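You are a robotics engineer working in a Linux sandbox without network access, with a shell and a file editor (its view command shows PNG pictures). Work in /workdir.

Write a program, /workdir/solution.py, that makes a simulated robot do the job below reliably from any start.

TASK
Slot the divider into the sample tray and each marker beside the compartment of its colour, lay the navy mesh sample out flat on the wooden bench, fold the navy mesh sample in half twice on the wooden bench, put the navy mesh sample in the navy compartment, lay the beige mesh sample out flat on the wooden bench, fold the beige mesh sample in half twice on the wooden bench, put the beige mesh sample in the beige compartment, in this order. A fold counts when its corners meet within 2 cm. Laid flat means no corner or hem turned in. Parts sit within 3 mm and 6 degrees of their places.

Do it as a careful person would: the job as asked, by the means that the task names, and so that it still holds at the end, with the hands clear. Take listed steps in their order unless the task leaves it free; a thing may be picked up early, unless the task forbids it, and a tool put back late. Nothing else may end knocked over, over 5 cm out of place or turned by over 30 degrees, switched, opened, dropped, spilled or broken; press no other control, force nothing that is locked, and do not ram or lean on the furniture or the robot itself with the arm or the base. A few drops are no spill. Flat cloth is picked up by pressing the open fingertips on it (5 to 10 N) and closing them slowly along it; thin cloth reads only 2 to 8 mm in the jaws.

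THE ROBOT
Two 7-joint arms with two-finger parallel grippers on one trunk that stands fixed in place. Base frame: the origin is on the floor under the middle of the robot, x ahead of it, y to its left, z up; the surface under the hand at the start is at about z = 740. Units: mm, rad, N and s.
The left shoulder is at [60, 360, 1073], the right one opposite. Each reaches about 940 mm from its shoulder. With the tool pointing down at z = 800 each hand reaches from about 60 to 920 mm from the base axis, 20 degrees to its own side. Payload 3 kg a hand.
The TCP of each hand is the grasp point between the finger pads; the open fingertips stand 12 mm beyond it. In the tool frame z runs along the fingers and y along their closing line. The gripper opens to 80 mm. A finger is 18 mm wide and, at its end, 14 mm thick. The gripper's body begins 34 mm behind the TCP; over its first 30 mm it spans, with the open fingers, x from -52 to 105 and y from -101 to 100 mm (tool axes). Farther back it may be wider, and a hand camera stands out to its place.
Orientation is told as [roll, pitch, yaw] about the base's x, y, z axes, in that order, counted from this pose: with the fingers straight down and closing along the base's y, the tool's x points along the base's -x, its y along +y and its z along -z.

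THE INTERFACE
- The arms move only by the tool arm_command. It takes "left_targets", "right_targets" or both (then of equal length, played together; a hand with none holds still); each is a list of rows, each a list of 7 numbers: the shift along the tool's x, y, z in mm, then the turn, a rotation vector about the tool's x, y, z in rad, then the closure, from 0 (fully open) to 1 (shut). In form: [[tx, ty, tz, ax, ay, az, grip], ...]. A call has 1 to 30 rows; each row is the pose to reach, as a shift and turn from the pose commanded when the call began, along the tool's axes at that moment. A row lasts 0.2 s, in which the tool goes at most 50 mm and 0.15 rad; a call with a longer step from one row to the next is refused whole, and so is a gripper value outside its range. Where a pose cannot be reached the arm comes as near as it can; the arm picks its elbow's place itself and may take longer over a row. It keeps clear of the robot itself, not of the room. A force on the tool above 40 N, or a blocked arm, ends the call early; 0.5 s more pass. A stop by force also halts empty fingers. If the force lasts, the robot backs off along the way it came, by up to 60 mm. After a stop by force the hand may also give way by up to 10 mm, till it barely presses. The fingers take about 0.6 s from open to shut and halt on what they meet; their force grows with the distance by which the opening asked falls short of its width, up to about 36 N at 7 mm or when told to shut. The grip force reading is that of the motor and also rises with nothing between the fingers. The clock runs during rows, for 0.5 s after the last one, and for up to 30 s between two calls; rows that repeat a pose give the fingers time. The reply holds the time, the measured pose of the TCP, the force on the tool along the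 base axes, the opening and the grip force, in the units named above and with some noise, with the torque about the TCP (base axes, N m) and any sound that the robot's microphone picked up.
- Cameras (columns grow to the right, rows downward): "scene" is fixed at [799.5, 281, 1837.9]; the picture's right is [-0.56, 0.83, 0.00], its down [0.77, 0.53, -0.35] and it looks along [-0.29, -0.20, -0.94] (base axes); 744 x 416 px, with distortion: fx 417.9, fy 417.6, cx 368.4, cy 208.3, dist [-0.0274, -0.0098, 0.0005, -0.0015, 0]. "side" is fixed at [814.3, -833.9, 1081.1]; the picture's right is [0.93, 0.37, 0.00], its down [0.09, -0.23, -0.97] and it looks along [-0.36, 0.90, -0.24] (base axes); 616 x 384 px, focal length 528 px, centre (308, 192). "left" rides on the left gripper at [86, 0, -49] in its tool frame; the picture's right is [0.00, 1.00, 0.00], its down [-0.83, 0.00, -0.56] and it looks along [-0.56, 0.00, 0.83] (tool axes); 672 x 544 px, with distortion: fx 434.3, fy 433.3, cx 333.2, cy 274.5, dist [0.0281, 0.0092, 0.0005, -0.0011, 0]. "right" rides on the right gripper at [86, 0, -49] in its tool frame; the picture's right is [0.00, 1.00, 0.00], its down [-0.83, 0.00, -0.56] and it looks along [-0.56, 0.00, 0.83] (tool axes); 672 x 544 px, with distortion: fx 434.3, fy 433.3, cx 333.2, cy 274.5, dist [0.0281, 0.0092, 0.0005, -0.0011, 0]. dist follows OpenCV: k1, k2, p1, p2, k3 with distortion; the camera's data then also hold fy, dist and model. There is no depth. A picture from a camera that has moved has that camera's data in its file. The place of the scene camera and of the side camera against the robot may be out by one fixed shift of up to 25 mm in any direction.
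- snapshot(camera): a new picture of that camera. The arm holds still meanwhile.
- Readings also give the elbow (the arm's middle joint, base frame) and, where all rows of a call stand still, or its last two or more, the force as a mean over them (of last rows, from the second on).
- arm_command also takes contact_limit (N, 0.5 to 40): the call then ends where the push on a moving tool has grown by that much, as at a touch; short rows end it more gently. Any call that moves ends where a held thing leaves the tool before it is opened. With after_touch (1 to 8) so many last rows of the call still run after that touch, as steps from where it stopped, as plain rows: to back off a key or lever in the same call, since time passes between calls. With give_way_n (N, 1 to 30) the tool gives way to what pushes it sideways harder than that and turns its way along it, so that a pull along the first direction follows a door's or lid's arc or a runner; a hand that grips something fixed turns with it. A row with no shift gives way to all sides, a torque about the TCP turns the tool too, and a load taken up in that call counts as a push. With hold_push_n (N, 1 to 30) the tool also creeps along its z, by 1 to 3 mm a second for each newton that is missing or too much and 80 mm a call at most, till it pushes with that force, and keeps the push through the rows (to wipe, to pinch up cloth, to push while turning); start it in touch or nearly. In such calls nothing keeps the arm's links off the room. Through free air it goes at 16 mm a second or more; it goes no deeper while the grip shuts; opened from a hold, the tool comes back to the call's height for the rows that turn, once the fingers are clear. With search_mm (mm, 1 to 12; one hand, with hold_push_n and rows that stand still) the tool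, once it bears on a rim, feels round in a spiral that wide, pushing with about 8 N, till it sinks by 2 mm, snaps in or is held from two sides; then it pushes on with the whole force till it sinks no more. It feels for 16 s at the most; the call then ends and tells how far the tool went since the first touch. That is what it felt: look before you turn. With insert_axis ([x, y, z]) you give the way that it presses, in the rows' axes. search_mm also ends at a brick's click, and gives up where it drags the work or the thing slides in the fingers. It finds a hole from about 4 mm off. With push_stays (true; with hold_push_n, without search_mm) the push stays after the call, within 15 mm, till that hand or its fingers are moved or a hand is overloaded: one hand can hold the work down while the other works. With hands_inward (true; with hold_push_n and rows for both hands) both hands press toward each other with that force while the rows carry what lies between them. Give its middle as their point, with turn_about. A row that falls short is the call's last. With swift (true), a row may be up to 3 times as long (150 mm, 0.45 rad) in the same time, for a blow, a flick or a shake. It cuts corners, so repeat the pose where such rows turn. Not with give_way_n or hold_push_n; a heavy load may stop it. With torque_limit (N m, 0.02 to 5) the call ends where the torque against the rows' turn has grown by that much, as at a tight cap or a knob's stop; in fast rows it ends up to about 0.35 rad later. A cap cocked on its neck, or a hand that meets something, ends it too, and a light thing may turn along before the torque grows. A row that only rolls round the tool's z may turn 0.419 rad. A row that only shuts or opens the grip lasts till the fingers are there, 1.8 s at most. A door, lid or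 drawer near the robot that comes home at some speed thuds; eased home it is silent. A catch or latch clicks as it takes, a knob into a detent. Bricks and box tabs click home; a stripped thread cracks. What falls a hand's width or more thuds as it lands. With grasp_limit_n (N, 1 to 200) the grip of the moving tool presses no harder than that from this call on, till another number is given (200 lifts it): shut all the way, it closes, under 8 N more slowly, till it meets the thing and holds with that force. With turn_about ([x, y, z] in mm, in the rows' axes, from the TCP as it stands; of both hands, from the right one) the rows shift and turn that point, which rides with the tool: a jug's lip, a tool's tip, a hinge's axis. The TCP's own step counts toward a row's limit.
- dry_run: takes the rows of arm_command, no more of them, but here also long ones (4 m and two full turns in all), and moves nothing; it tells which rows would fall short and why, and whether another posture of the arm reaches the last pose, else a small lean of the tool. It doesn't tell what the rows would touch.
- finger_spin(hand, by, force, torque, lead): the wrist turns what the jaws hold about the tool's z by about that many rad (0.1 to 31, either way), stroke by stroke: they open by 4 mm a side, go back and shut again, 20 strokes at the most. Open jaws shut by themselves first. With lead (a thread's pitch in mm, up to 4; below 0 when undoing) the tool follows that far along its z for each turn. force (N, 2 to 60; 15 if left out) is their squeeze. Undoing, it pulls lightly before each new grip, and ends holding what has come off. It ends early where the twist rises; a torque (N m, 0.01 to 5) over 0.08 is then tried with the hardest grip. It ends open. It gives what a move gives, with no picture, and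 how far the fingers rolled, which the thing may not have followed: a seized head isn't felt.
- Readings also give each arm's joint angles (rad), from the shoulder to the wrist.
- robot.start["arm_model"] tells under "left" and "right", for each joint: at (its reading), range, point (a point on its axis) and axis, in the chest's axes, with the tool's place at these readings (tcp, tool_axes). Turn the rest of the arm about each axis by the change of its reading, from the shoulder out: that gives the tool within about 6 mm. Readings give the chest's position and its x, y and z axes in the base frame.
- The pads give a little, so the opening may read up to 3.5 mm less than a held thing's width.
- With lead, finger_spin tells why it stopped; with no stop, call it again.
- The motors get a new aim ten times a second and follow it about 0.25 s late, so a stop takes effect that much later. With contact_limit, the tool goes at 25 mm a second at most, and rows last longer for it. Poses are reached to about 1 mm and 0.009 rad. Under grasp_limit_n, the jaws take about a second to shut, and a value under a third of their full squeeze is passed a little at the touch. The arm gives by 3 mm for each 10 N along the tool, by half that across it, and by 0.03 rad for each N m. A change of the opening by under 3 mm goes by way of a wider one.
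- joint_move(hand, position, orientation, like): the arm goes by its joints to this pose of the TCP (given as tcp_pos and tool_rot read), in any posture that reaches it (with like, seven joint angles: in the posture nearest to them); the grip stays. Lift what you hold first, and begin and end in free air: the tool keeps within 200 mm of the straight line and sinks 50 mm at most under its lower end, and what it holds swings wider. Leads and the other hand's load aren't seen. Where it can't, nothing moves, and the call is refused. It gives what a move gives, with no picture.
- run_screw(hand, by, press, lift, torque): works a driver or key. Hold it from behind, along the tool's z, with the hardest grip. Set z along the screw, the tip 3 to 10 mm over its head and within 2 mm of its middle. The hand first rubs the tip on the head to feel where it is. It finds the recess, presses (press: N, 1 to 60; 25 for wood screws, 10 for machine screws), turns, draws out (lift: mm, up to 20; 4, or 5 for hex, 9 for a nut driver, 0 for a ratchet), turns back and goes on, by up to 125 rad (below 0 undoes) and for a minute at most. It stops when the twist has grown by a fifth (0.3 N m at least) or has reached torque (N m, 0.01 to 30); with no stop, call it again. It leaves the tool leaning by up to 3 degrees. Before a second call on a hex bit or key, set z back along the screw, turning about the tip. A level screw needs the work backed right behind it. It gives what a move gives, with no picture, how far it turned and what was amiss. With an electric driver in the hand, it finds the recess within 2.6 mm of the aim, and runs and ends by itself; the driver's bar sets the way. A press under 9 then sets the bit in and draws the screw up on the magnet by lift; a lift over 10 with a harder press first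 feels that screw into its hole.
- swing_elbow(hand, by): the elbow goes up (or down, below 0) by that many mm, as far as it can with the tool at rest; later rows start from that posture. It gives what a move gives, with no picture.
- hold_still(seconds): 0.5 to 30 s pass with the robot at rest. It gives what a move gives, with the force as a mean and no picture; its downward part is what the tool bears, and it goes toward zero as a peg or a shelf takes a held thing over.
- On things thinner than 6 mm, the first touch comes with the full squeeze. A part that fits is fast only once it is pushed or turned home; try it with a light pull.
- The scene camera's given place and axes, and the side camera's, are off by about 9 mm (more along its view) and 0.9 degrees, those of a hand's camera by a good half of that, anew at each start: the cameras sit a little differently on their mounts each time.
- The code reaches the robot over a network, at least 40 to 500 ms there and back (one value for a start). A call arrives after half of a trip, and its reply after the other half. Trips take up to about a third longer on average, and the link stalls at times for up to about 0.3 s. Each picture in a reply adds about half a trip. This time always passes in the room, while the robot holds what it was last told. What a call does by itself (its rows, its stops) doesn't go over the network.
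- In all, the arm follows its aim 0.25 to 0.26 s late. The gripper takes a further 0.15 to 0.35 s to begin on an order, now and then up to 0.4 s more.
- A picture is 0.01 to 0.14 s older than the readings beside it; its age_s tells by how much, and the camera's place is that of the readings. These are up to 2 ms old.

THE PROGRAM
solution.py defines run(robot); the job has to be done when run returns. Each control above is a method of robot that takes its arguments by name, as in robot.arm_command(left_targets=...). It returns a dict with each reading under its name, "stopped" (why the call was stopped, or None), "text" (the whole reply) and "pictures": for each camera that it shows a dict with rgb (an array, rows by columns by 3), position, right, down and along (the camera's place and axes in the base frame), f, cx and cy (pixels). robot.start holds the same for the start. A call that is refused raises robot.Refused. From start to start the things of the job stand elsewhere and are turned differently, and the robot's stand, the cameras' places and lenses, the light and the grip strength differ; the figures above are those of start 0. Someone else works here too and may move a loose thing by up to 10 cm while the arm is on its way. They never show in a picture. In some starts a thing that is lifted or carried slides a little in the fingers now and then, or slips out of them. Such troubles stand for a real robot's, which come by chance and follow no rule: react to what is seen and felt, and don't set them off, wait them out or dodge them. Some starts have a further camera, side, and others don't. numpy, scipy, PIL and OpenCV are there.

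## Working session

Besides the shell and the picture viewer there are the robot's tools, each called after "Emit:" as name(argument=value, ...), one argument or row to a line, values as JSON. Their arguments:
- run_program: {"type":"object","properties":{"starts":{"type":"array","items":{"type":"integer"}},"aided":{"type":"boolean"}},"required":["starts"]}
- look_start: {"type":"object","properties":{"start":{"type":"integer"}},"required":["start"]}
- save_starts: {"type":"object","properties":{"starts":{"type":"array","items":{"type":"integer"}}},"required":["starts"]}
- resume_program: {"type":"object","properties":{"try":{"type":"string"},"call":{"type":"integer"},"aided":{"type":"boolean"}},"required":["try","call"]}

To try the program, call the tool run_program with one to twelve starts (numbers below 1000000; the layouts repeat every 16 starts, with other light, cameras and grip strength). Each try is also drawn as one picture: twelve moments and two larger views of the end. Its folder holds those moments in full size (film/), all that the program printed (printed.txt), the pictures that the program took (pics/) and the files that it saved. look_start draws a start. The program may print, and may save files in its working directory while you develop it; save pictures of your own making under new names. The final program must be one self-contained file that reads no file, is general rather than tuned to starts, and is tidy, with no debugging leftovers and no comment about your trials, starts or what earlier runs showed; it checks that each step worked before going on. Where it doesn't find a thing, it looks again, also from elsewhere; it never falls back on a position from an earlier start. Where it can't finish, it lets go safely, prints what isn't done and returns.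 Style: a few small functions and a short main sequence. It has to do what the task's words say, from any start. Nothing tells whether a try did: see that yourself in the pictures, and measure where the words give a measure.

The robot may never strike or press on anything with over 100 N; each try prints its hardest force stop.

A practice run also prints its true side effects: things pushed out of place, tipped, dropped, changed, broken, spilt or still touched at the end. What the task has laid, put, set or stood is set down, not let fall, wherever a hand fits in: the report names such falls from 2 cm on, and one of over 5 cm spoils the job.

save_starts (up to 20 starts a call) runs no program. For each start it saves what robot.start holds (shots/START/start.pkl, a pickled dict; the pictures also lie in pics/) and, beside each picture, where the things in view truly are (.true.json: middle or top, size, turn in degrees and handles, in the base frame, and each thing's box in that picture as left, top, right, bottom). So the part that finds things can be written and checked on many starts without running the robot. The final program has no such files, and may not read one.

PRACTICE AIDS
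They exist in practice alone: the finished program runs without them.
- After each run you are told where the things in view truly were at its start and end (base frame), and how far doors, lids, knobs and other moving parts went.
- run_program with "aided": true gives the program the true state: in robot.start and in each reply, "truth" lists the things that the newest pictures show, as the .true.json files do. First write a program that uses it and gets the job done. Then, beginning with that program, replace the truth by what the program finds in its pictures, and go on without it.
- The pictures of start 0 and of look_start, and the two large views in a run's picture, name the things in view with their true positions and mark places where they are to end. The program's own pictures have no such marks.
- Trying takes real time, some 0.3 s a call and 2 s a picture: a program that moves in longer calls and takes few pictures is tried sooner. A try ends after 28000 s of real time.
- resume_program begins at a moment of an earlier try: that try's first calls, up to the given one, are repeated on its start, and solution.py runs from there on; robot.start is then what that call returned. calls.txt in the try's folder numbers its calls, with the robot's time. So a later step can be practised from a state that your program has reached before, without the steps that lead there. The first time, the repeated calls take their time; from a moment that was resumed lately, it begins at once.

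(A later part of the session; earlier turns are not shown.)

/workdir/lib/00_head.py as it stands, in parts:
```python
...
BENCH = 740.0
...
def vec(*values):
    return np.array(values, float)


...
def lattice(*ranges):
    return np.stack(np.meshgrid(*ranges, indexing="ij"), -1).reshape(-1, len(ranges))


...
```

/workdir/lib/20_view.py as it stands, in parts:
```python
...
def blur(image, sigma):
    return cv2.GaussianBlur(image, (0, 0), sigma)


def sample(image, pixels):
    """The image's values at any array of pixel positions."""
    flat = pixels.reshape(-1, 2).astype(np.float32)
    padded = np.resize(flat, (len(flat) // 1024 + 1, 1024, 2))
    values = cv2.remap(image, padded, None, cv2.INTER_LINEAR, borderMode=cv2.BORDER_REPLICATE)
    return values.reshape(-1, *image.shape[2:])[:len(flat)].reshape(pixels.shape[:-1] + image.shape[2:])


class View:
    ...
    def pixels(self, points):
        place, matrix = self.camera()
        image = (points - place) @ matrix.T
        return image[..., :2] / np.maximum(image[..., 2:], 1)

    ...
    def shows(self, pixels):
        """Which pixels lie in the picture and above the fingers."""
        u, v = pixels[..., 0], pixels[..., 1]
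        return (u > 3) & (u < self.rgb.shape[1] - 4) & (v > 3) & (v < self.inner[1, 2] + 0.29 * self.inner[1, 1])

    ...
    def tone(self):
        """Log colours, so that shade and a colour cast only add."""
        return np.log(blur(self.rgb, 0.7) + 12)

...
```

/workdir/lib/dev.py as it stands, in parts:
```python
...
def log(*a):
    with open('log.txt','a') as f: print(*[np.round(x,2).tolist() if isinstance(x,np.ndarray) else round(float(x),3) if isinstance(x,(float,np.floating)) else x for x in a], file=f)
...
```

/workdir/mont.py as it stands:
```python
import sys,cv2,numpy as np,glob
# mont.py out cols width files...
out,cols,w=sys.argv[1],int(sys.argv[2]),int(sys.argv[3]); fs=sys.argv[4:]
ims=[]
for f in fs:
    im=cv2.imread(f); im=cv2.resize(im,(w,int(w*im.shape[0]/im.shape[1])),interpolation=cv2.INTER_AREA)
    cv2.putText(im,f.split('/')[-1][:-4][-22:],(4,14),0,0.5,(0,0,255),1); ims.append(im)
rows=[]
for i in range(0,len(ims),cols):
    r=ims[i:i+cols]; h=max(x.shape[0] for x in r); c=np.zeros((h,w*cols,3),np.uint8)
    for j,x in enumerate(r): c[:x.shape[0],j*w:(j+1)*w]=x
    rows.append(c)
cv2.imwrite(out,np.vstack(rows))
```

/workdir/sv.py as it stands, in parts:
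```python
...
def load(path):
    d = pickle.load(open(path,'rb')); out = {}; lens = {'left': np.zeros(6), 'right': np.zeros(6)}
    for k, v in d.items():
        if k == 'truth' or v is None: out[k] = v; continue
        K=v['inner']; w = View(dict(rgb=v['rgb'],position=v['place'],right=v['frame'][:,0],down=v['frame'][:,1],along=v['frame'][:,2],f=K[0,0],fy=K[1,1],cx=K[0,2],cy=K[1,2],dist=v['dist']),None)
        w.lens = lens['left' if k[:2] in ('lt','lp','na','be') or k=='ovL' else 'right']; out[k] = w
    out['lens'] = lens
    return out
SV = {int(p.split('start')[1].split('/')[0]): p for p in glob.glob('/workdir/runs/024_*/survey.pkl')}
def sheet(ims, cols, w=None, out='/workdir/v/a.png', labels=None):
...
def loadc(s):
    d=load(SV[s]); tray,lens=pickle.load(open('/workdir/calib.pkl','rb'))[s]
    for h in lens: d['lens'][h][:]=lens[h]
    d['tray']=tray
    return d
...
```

```bash
cd /workdir; awk '/plan navy/{c++} c==1' runs/029_start1/log.txt | head -24 | cut -c1-150;  awk '/plan navy/{c++} c==2' runs/029_start1/log.txt | head -24 | cut -c1-150; echo; awk '/plan beige/{c++} c==1' runs/029_start5/log.txt | head -40 | cut -c1-170
```

```text
plan navy [0.0, 0.0, 12.0] [0.0, 0.0, -1.0] 0.0
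  #64 arm_c 5s t=104  r [544.2, -83.5, 1056.6] f[0.7, 0.4, -0.9] w79.8
  #65 joint 6s t=110  r [663.9, -133.8, 920.1] f[-0.5, -0.5, -0.3] w79.8
  #66 arm_c 2s t=111  r [666.0, -133.7, 839.0] f[-0.1, 0.0, 0.5] w79.8
  #67 snap right
last look 0.764 [-0.92, -0.05, -1.11]
  #68 arm_c 1s t=113  r [662.5, -133.5, 804.3] f[-0.5, 0.2, -1.7] w30.2
  #69 arm_c 1s t=115  r [664.0, -134.1, 772.2] f[0.0, -0.3, 0.6] w30.2
  #70 arm_c 1s t=116  r [664.1, -134.3, 772.1] f[-0.2, 0.1, 0.6] w13.6
  #71 arm_c 3s t=117  r [663.7, -134.3, 787.8] f[0.7, 0.8, -0.2] w13.6
  #72 hold_ 2s t=119 
  #73 arm_c 2s t=120  r [663.3, -133.9, 832.5] f[0.9, -0.1, -0.8] w13.6
  #74 hold_ 2s t=122 
weight 0.15
  #75 arm_c 7s t=128 stopped in row 26 (right hand): the held thing left the tool r [555.5, -426.0, 843.9] f[0.2, -0.4, 0.8] w0.0
  #76 arm_c 2s t=129  r [556.4, -424.7, 919.4] f[0.5, 0.3, 0.9] w0.0
  #77 joint 2s t=131  r [449.8, -458.4, 1094.8] f[0.4, -0.3, -0.5] w0.0
  #78 hold_ 1s t=132 
  #79 snap right
  #80 joint 2s t=134  r [520.8, -514.3, 1027.8] f[-0.7, 0.1, 0.7] w0.0
  #81 hold_ 1s t=135 
  #82 snap right
  #83 joint 3s t=139  r [436.7, -375.7, 1056.5] f[0.3, -0.6, 0.3] w0.0
  #84 hold_ 1s t=140 
plan navy [0.0, 0.0, 12.0] [0.0, 0.0, -1.0] 0.0
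  #144 arm_c 3s t=251  r [353.9, 40.2, 1056.5] f[0.0, 0.1, 0.5] w80.1
  #145 joint 1s t=252  r [473.5, -6.6, 919.5] f[0.9, 0.5, 0.4] w80.1
  #146 arm_c 2s t=254  r [472.6, -5.7, 838.7] f[-0.6, -1.0, 1.0] w80.1
  #147 snap right
last look 0.72 [-1.19, -0.17, 1.32]
  #148 arm_c 1s t=255  r [473.2, -7.9, 804.2] f[0.2, 0.5, 0.3] w30.0
  #149 arm_c 2s t=257  r [472.1, -7.9, 773.0] f[-0.4, -0.5, 0.1] w30.0
  #150 arm_c 1s t=258  r [472.1, -7.9, 773.1] f[0.6, 0.0, 0.7] w13.5
  #151 arm_c 2s t=260  r [471.9, -7.4, 789.0] f[0.0, 0.0, -0.6] w13.4
  #152 hold_ 2s t=261 
  #153 arm_c 1s t=262  r [472.5, -8.4, 832.8] f[0.3, -0.2, 0.1] w0.2
  #154 hold_ 1s t=264 
weight -0.06
  #155 arm_c 1s t=265 stopped in row 1 (right hand): the held thing left the tool; r [472.7, -8.3, 833.5] f[-0.5, 0.1, 0.2] w0.2
  #156 joint 1s t=267  r [367.2, -39.7, 1095.3] f[0.3, -0.1, -0.4] w0.2
  #157 hold_ 1s t=268 
  #158 snap right
  #159 joint 2s t=270  r [438.4, -95.5, 1026.8] f[0.3, 0.0, 0.3] w0.2
  #160 hold_ 1s t=272 
  #161 snap right
  #162 joint 3s t=275  r [353.4, 43.9, 1056.5] f[0.1, 0.2, 0.5] w0.2
  #163 hold_ 1s t=276 
  #164 snap right

plan beige [0.0, 0.0, 12.0] [0.19, 0.0, -0.98] 0.0
  #100 arm_c 3s t=175  r [586.2, 173.1, 1056.4] f[0.1, 0.3, -0.8] w79.5
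  #101 joint 1s t=177  r [709.5, 109.2, 919.9] f[0.1, -0.8, -0.3] w79.5
  #102 arm_c 1s t=178  r [709.3, 109.1, 844.7] f[-0.5, -0.1, 0.3] w79.5
  #103 snap right
last look 0.906 [-1.3, -0.78, 1.42]
  #104 arm_c 1s t=180  r [706.8, 114.9, 814.5] f[0.4, 0.2, 1.1] w29.4
  #105 arm_c 2s t=182  r [706.1, 121.1, 783.7] f[0.0, 1.0, -0.4] w29.4
  #106 arm_c 1s t=183  r [706.2, 121.1, 783.9] f[0.1, -0.1, 0.2] w13.7
  #107 arm_c 2s t=184  r [706.9, 121.7, 799.3] f[0.6, -1.0, -0.4] w13.7
  #108 hold_ 2s t=186 
  #109 arm_c 2s t=187  r [705.9, 120.9, 843.9] f[0.5, 0.2, -0.6] w13.7
  #110 hold_ 2s t=189 
weight 0.16
  #111 arm_c 7s t=194  r [650.1, -469.7, 848.6] f[0.0, -0.4, -0.1] w13.7
  #112 arm_c 2s t=195  r [651.0, -468.8, 864.1] f[-0.2, -0.1, -0.3] w13.7
  #113 snap right
tray_near 0.83 [0.06, -1.83, 0.0]
  #114 arm_c 2s t=197  r [651.3, -470.9, 864.2] f[0.8, 0.1, -0.1] w13.7
  #115 arm_c 2s t=198  r [651.5, -471.6, 829.5] f[-0.8, 0.0, 0.1] w13.7
  #116 arm_c 2s t=199  r [651.1, -471.3, 809.1] f[2.7, -0.4, -0.1] w13.1
  #117 arm_c 2s t=200 stopped in row 3 (right hand): the force on the tool changed r [651.3, -470.8, 804.7] f[0.7, -0.3, 0.0] w13.5
  #118 arm_c 3s t=203  r [651.6, -470.8, 804.2] f[0.7, 1.1, 7.3] w13.5
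left to go beige {} [0.66, 0.39, 15.2]
  #119 arm_c 25s t=220  r [652.0, -470.4, 804.0] f[-0.7, 6.8, 8.6] w13.5 the right tool went since the first touch: [0.3, 0.3, -0.4]
left to go beige {'search_mm': 4} [1.06, 0.79, 15.0]
  #120 arm_c 27s t=237  r [652.2, -470.9, 803.3] f[3.7, -1.6, 6.0] w13.5 the right tool went since the first touch: [0.2, -0.7, -0.3]
left to go beige {'search_mm': 4} [1.26, 0.29, 14.3]
  #121 arm_c 3s t=239  r [648.8, -470.4, 824.9] f[1.0, -0.3, 0.1] w14.1
  #122 arm_c 1s t=240  r [650.7, -471.6, 848.1] f[-0.6, 1.2, 1.1] w13.2
  #123 arm_c 1s t=241  r [651.4, -470.7, 865.1] f[0.9, -0.2, 0.0] w13.2
  #124 snap right
tray_near 0.82 [-4.94, -2.24, 0.0]
  #125 arm_c 2s t=243  r [647.1, -468.5, 864.7] f[0.8, 0.2, -0.2] w13.2
  #126 arm_c 1s t=244  r [647.7, -467.6, 828.4] f[0.7, 0.8, 0.8] w13.2
  #127 arm_c 1s t=245  r [649.1, -468.5, 811.5] f[3.3, 0.0, 3.2] w13.2
  #128 arm_c 2s t=247  r [648.8, -468.6, 811.3] f[4.8, 0.4, 6.0] w13.2
  #129 arm_c 2s t=248  r [648.2, -469.0, 811.0] f[8.3, 0.1, 8.5] w13.2
  #130 arm_c 1s t=249 stopped in row 2 (right hand): the force on the tool changed r [648.4, -469.4, 811.2] f[0.7, -1.0, 0.1] w13.2
  #131 arm_c 3s t=252  r [648.9, -469.2, 811.0] f[-1.6, 1.3, 9.5] w13.2
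```

```bash
cd /workdir; for d in runs/029_*; do echo $d $(stat -c '%y' $d/truth_004.pkl | cut -c12-19) $(stat -c '%y' $d/log.txt | cut -c12-19) $(stat -c '%y' $d/film.png | cut -c12-19) $(tail -1 $d/log.txt); done; nproc; free -g | head -2
```

```text
runs/029_start1 20:14:03 20:24:11 00:00:00 DONE 615.594
runs/029_start10 20:13:19 20:18:44 00:00:00 DONE 332.882
runs/029_start11 20:14:03 20:19:11 00:00:00 DONE 314.908
runs/029_start13 20:14:41 20:20:00 00:00:00 DONE 326.127
runs/029_start2 20:13:19 20:18:54 00:00:00 DONE 343.313
runs/029_start3 20:14:05 20:18:25 00:00:00 DONE 267.807
runs/029_start4 20:14:40 20:26:06 00:00:00 DONE 692.028
runs/029_start5 20:14:39 20:26:46 00:00:00 DONE 732.603
runs/029_start6 20:13:20 20:19:35 00:00:00 DONE 383.348
runs/029_start7 20:13:19 20:19:38 00:00:00 DONE 386.905
runs/029_start8 20:14:39 20:19:44 00:00:00 DONE 311.265
runs/029_start9 20:14:04 20:27:40 00:00:00 DONE 823.989
2
               total        used        free      shared  buff/cache   available
Mem:               3           0           3           0           0           3
```

```bash
cd /workdir; for r in 009 019 020 021 022 023; do echo $r $(ls runs/${r}_start5/pics | grep png | tr '\n' ' '); grep -v "^  call" runs/${r}_start5/log.txt | cut -c1-220; done
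```

```text
009 022_left.png 030_left.png 035_side.png 037_side.png 038_left.png 046_left.png
    SHORT right [1. 7. 6.] 
    SHORT left [-1. 26.  2.] 
stopped in row 6 (right hand): the force on the tool changed by as much as was asked; the commanded pose now lies on the row's line, as far along as the tool got
    SHORT right [  1. -29.   3.] 
stopped in row 6 (right hand): the force on the tool changed by as much as was asked; the commanded pose now lies on the row's line, as far along as the tool got
D 275.3
navy [[284.0, 206.0, 745.0], [287.0, -162.0, 742.0], [578.0, -170.0, 742.0], [575.0, 207.0, 747.0]] top 750.0 sides [368, 291, 377, 291]
108.22718048095703
019 049_left.png 058_side.png 059_left.png 066_left.png 073_left.png 076_side.png 077_left.png 081_left.png
navy [[272.0, 207.0, 745.0], [287.0, -163.0, 742.0], [433.0, -162.0, 749.0], [416.0, 217.0, 749.0]] top 769.0 sides [370, 146, 379, 144]
navy [[278.0, 212.0, 752.0], [273.0, 30.0, 758.0], [420.0, 36.0, 746.0], [421.0, 213.0, 765.0]] top 777.0 sides [182, 148, 178, 144]
146.1829845905304
020 049_left.png 059_side.png 061_side.png 062_left.png 064_left.png 071_left.png 078_left.png 081_side.png 082_left.png 086_left.png
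navy [[426.0, 194.0, 742.0], [432.0, -184.0, 742.0], [554.0, -179.0, 758.0], [557.0, 199.0, 750.0]] top 784.0 sides [378, 123, 378, 131]
navy [[413.0, 180.0, 748.0], [429.0, -187.0, 742.0], [563.0, -185.0, 746.0], [560.0, 195.0, 749.0]] top 762.0 sides [367, 134, 380, 148]
navy [[405.0, 195.0, 744.0], [417.0, 10.0, 760.0], [566.0, 20.0, 763.0], [562.0, 190.0, 744.0]] top 782.0 sides [186, 149, 171, 157]
187.47868871688843
021 087_left.png 097_right.png 099_side.png 101_side.png 104_side.png 108_right.png 109_side.png
navy [[362.0, -206.0, 750.0], [358.0, -399.0, 770.0], [542.0, -362.0, 769.0], [526.0, -213.0, 748.0]] top 795.0 sides [194, 188, 151, 164]
109.89699125289917
022 088_left.png 094_right.png 096_right.png 099_side.png 101_side.png 103_side.png 108_right.png
navy [[368.0, -212.0, 751.0], [372.0, -401.0, 762.0], [525.0, -396.0, 755.0], [522.0, -210.0, 753.0]] top 782.0 sides [189, 153, 186, 154]
106.66419243812561
023 088_left.png 094_right.png 096_right.png 099_side.png 101_side.png 103_side.png 108_right.png
navy [[370.0, -212.0, 748.0], [372.0, -402.0, 762.0], [524.0, -397.0, 754.0], [526.0, -210.0, 756.0]] top 779.0 sides [191, 152, 187, 156]
110.00068163871765
```

```bash
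cd /workdir; python3 mont.py v/a.png 3 620 runs/009_start5/pics/046_left.png runs/020_start5/pics/062_left.png runs/020_start5/pics/064_left.png runs/020_start5/pics/071_left.png runs/020_start5/pics/078_left.png runs/020_start5/pics/086_left.png runs/022_start5/pics/094_right.png runs/022_start5/pics/108_right.png runs/023_start5/pics/108_right.png
```

```text
(no output)
```

View /workdir/v/a.png

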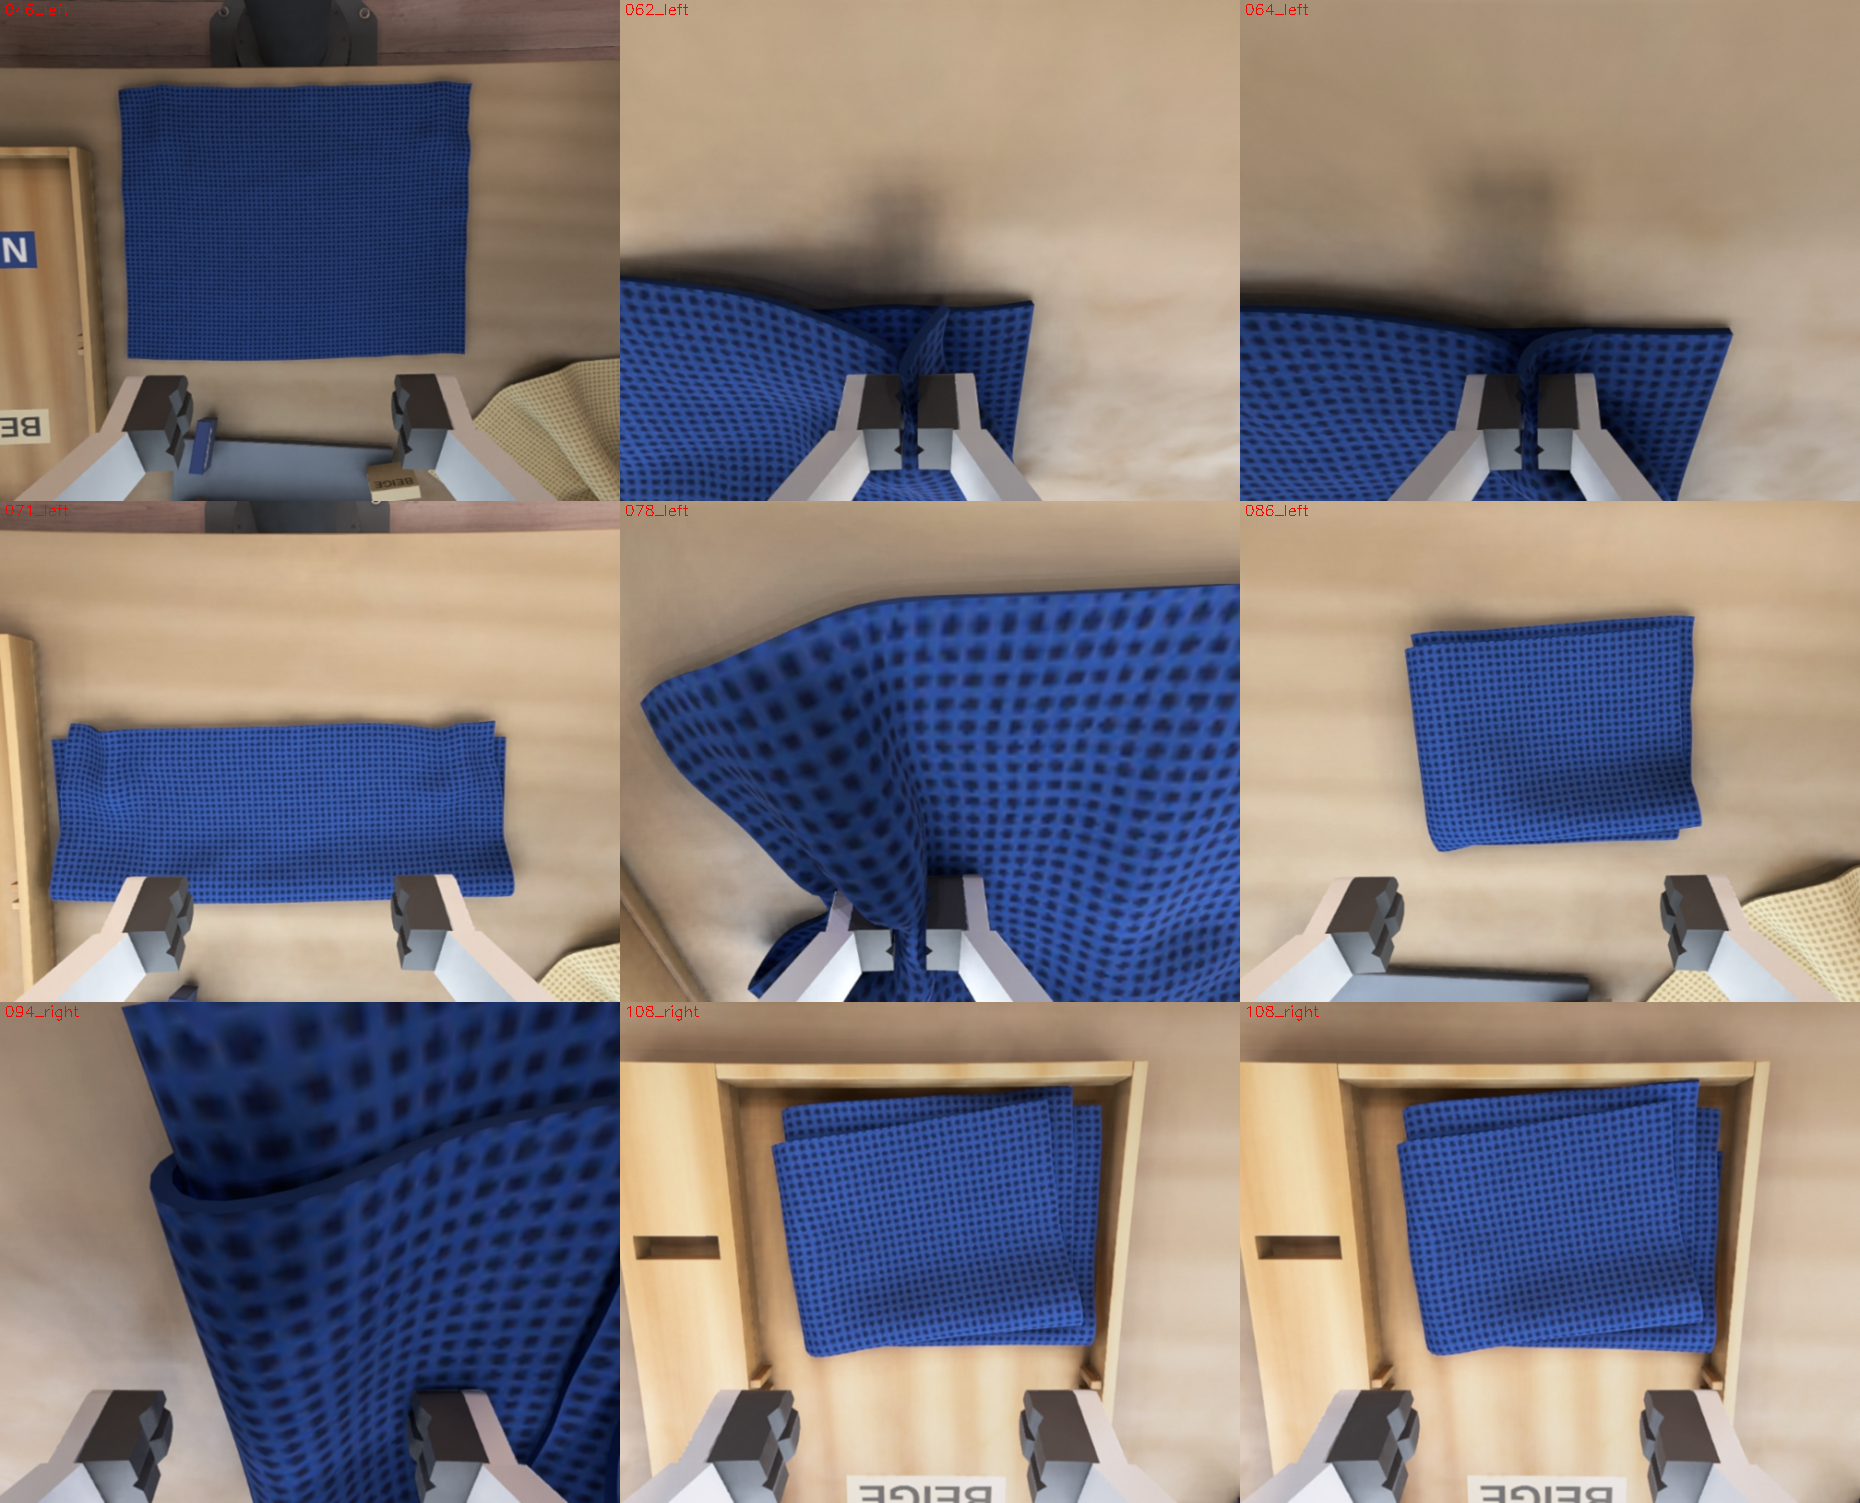

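```bash
cd /workdir; cat exp/s1.py; cat > t9.py <<'E'
exec(open('/workdir/sv.py').read())
ims=[];L=[]
for s in sorted(SV):
    d=load(SV[s])
    for k in ('beigeA',):
        if d[k] is not None: ims.append(d[k].rgb[:420]); L.append(f'{s} {k}')
sheet(ims,3,620,labels=L)
E
python3 t9.py
```

```text
def run(robot):
    robot = Spy(robot); a = Arms(robot); out = {}
    def keep(name, v):
        out[name] = v and v.__dict__ | {'rgb': v.rgb.astype(np.uint8)}
        log(name, v is not None)
    keep('ovR', a.look('right', vec(600,-330,740), 620, 0.42))
    keep('ovL', a.look('left', vec(600,330,740), 620, 0.42))
    a.park('left'); robot.snapshot(camera='scene')
    T = TRUTH; tray = vec(*T['sample tray']['centre']); rest = vec(*T['divider rest']['centre'])
    keep('t1', a.look('right', tray, 480, 0.2, 0))
    keep('t2', a.look('right', tray, 380, 0.3, 1.57))
    keep('t3', a.look('right', tray, 420, 0.4, -0.9))
    keep('p1', a.look('right', rest-[30,0,0], 430, 0.45, 0.3))
    keep('p2', a.look('right', rest-[30,0,0], 380, 0.5, 1.2))
    for n in ('navy marker','beige marker'):
        c = vec(*T[n]['centre']); yaw = wrap(np.radians(T[n]['yaw']), np.pi, 0.8)
        keep(n[0]+'1', a.look('right', c, 200, 0.45, yaw))
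        keep(n[0]+'2', a.look('right', c, 200, 0.6, wrap(yaw+1.57, np.pi, 0.6)))
    a.park('right'); robot.snapshot(camera='scene')
    keep('lt1', a.look('left', tray+[0,60,0], 560, 0.6, -1.2))
    keep('lp', a.look('left', rest-[30,0,0], 420, 0.5, -0.7))
    for n in ('navy','beige'):
        c = at(T[n+' mesh sample']['centre'], 740)
        keep(n+'A', a.look('left', c, 480, 0.15, 0))
        a.shift('left', vec(0,-40,0)); a.now = robot.hold_still(seconds=0.5); keep(n+'B', a.photo('left'))
        keep(n+'C', a.look('left', c, 450, 0.3, -1.2))
    out['truth'] = dict(T); pickle.dump(out, open('survey.pkl','wb'))
    log(time.time()-robot.t0)
```

View /workdir/v/a.png

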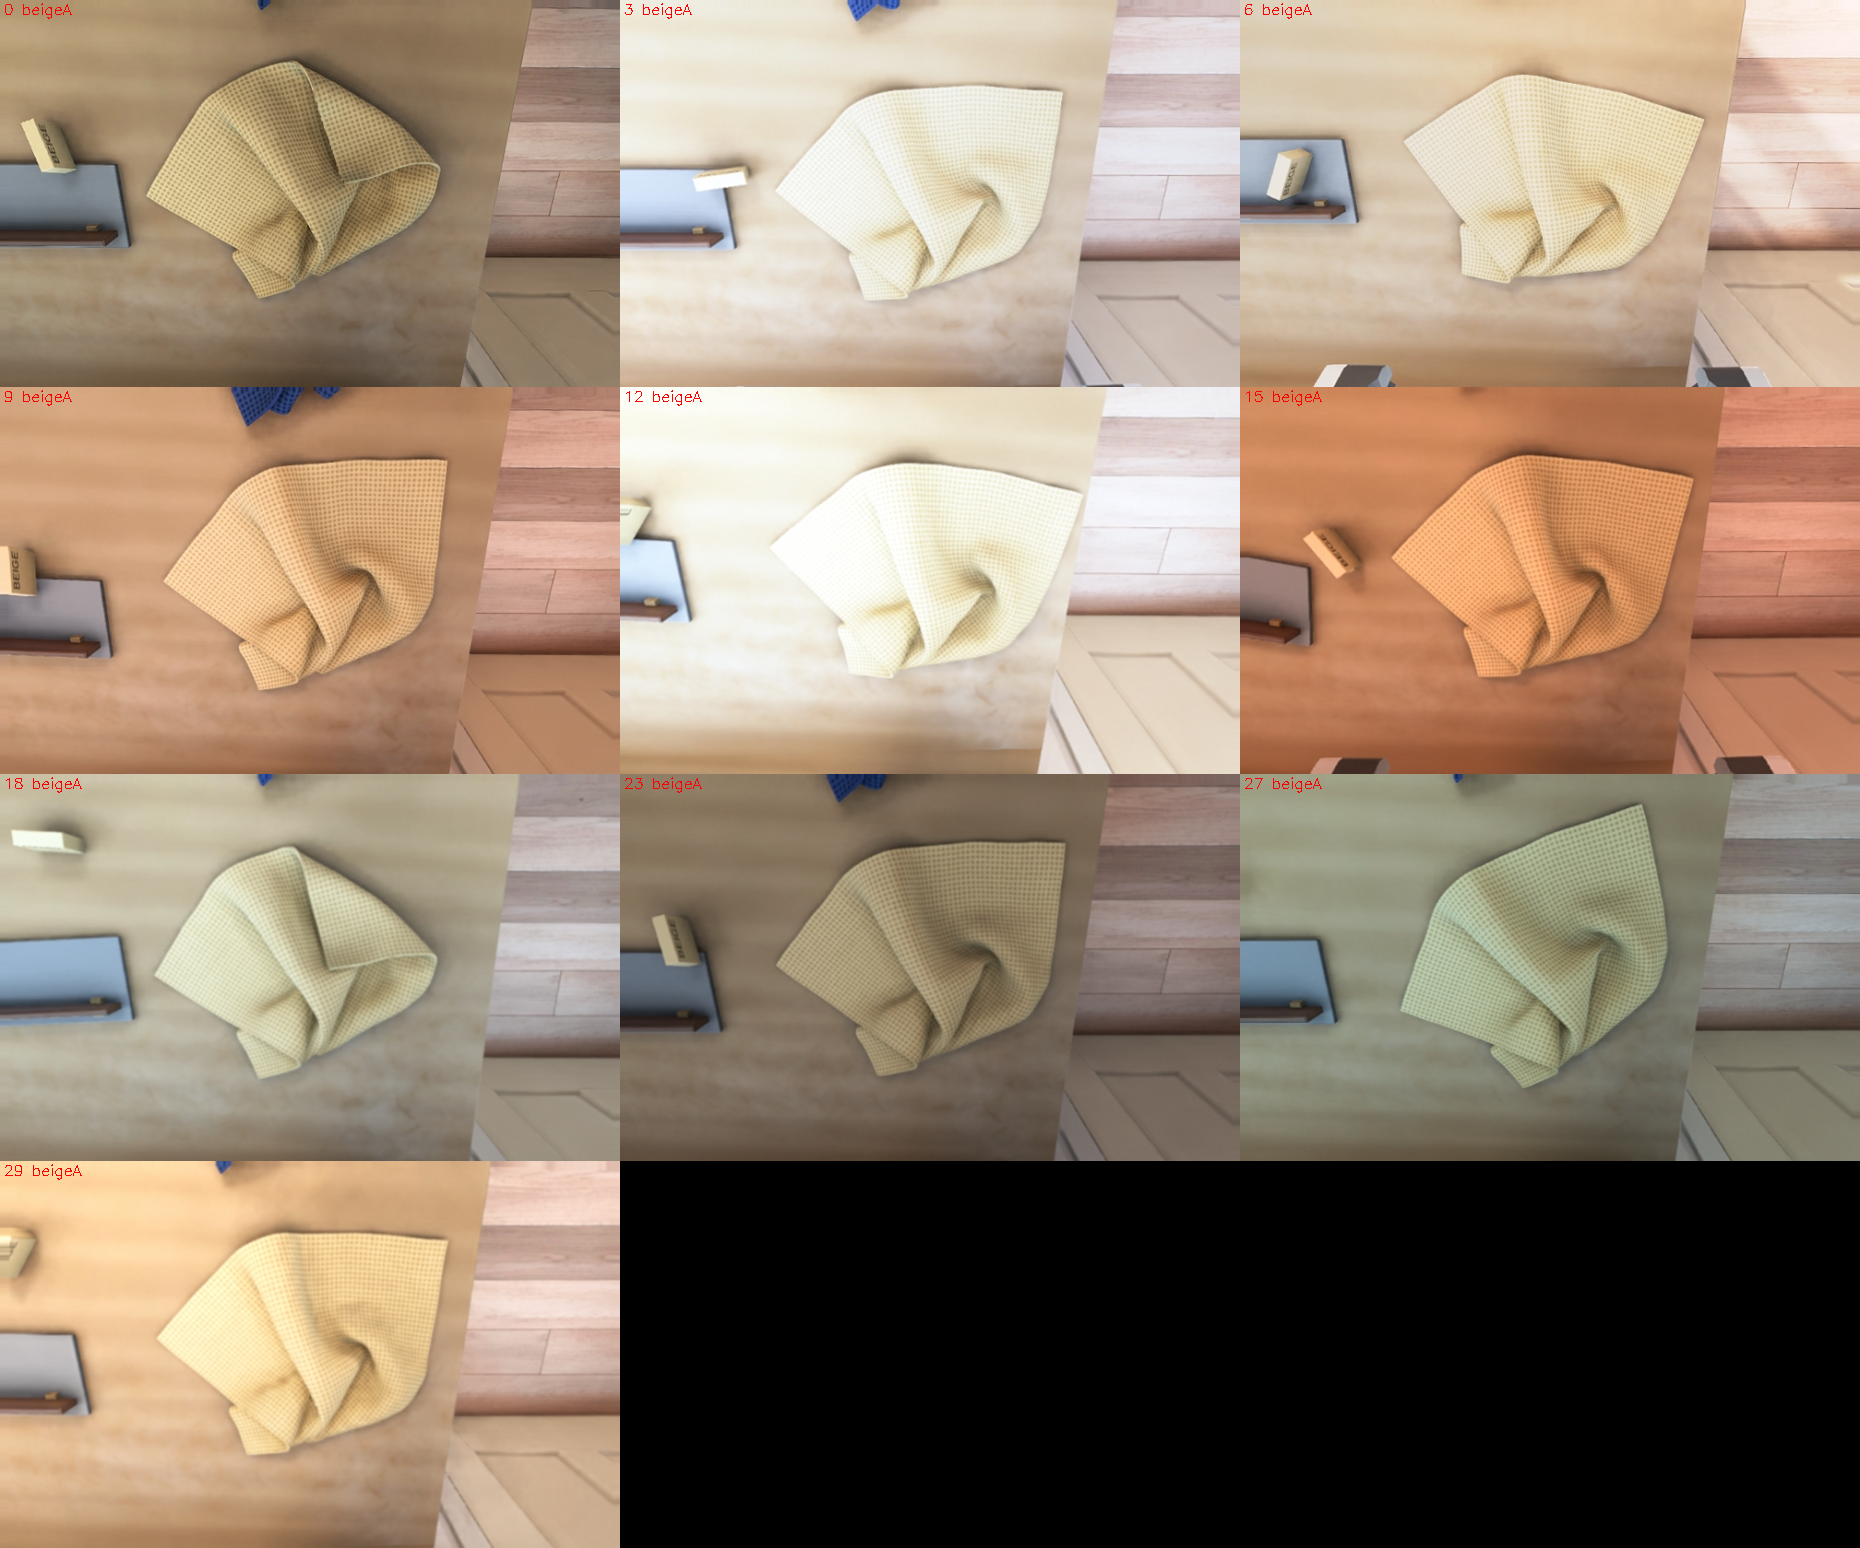

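```bash
cd /workdir; cat > t9.py <<'E'
exec(open('/workdir/sv.py').read())
ims=[];L=[]
def ortho(v,c,z=744,r=260):
    g=lattice(np.arange(-r,r)+c[0],np.arange(-r,r)+c[1],[z]); px=v.pixels(g).reshape(2*r,2*r,2)
    return cv2.remap(v.rgb,px.astype(np.float32),None,cv2.INTER_CUBIC), v.shows(px)
for s in (3,12,18,15,6):
    d=loadc(s); v=d['beigeA']; c=d['truth']['beige mesh sample']['centre']
    im,ok=ortho(v,c); t=np.log(np.clip(im,0,255)+12)
    g=t@np.float32([.2,.3,.5])
    band=blur(g,0.8)-blur(g,1.8)
    xy=cv2.Sobel(band,-1,1,1)
    xx,yy=cv2.Sobel(band,-1,2,0),cv2.Sobel(band,-1,0,2); xy=cv2.Sobel(band,-1,1,1)
    e=np.sqrt(blur(band**2,3))
    ims+= [im, 128+band*6000, (np.log10(e)+3.3)*150, 128+900*((t[...,1]-0.6*t[...,0]-0.4*t[...,2])-np.median(t[...,1]-0.6*t[...,0]-0.4*t[...,2]))*3]
sheet(ims,4,460)
E
python3 t9.py
```

```text
(no output)
```

View /workdir/v/a.png

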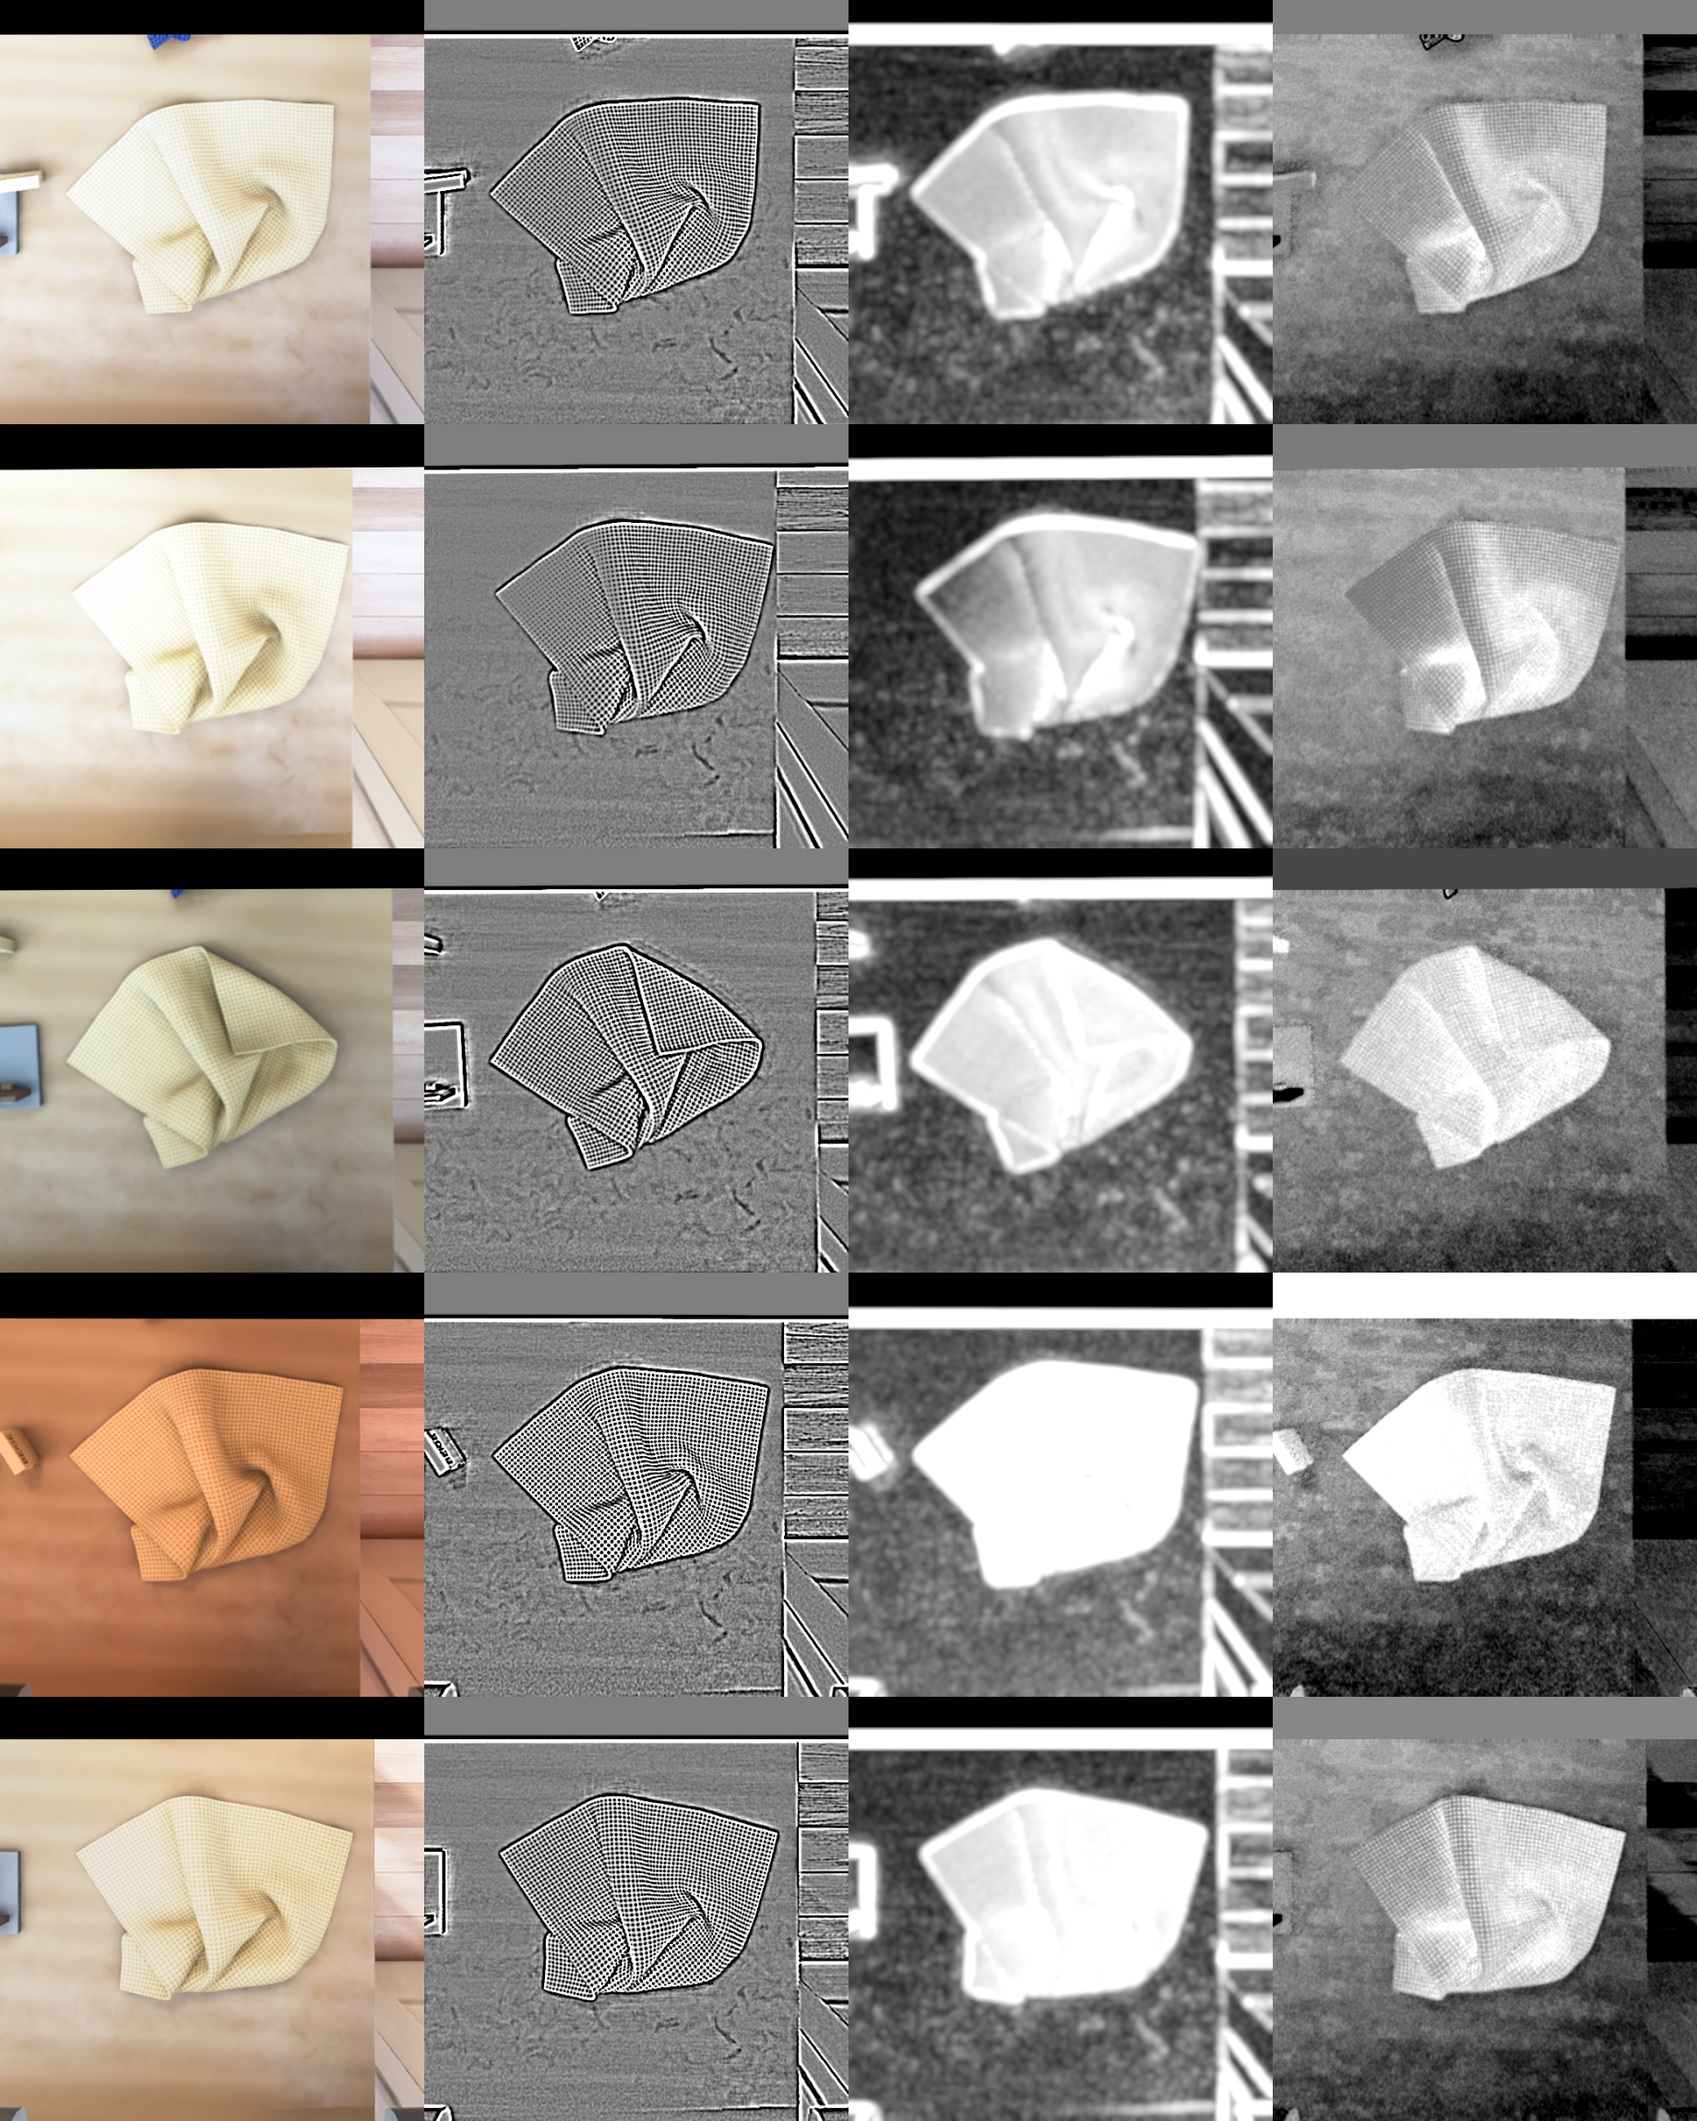

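```bash
cd /workdir; cat > lib/60_cloth.py <<'E'
# ---------------------------------------------------------------- seeing the samples

LONG, SHORT = 378.0, 291.0      # a sample's hems
PITCH = 5.6                     # from thread to thread of its weave


def disc(radius):
    return cv2.getStructuringElement(cv2.MORPH_ELLIPSE, (2 * radius + 1,) * 2)


def grown(mask, by):
    """A mask widened by so many pixels, or narrowed if that is below 0."""
    return (cv2.dilate if by > 0 else cv2.erode)(mask.astype(np.uint8), disc(abs(by))) > 0


class Map:
    """A picture redrawn as seen from straight above, at a pixel for each millimetre of a level plane."""

    def __init__(self, view, centre, reach, z=BENCH + 3):
        self.corner = vec(centre[0] - reach, centre[1] - reach, z)
        steps = np.arange(2 * reach)
        pixels = view.pixels(self.corner + lattice(steps, steps, [0])).reshape(2 * reach, -1, 2).astype(np.float32)
        self.seen = view.shows(pixels)
        rgb = np.clip(cv2.remap(view.rgb, pixels, None, cv2.INTER_CUBIC, borderMode=cv2.BORDER_REPLICATE), 0, 255)
        self.tone = np.log((rgb + 12) / (280 - rgb))
        self.blue = blur(sample(view.blue, pixels), 1)
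        self.weave, self.twist = self.find_weave()

    def find_weave(self):
        """How clearly threads cross at each pixel, and their direction up to a quarter turn."""
        grey = self.tone.mean(2)
        grey -= blur(grey, 2.5)
        x, y = np.indices(grey.shape, np.float32) * np.float32(2 * np.pi / PITCH)
        angles, waves = np.arange(12, dtype=np.float32) * np.float32(np.pi / 12), []
        for angle in angles:
            phase = x * np.cos(angle) + y * np.sin(angle)
            waves.append(np.hypot(blur(grey * np.cos(phase), 4), blur(grey * np.sin(phase), 4)))
        crossed, floor = np.minimum(waves[:6], waves[6:]), np.sort(waves, 0)[3]
        twist = np.angle(np.tensordot(np.exp(4j * angles[:6]), crossed ** 2, 1)) / 4
        return blur(crossed.max(0), 2) / (blur(floor, 3) + np.median(floor[self.seen])) * self.seen, twist
E
cat > t9.py <<'E'
exec(open('/workdir/sv.py').read())
import time
ims=[];L=[]
for s,n,k in ((3,'beige','A'),(12,'beige','A'),(12,'beige','C'),(18,'beige','A'),(15,'beige','C'),(0,'navy','A'),(12,'navy','A'),(23,'navy','C')):
    d=loadc(s); v=d[n+k]; c=d['truth'][n+' mesh sample']['centre']; t=time.time()
    m=Map(v,c,280); print(time.time()-t)
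    ims+= [cv2.applyColorMap(np.clip(m.weave*255/6,0,255).astype(np.uint8),cv2.COLORMAP_TURBO)[...,::-1]]
sheet(ims,4,460)
E
python3 t9.py
```

```text
0.18786358833312988
0.12609338760375977
0.1389455795288086
0.12789368629455566
0.17287349700927734
0.1331939697265625
0.13965415954589844
0.17952585220336914
```

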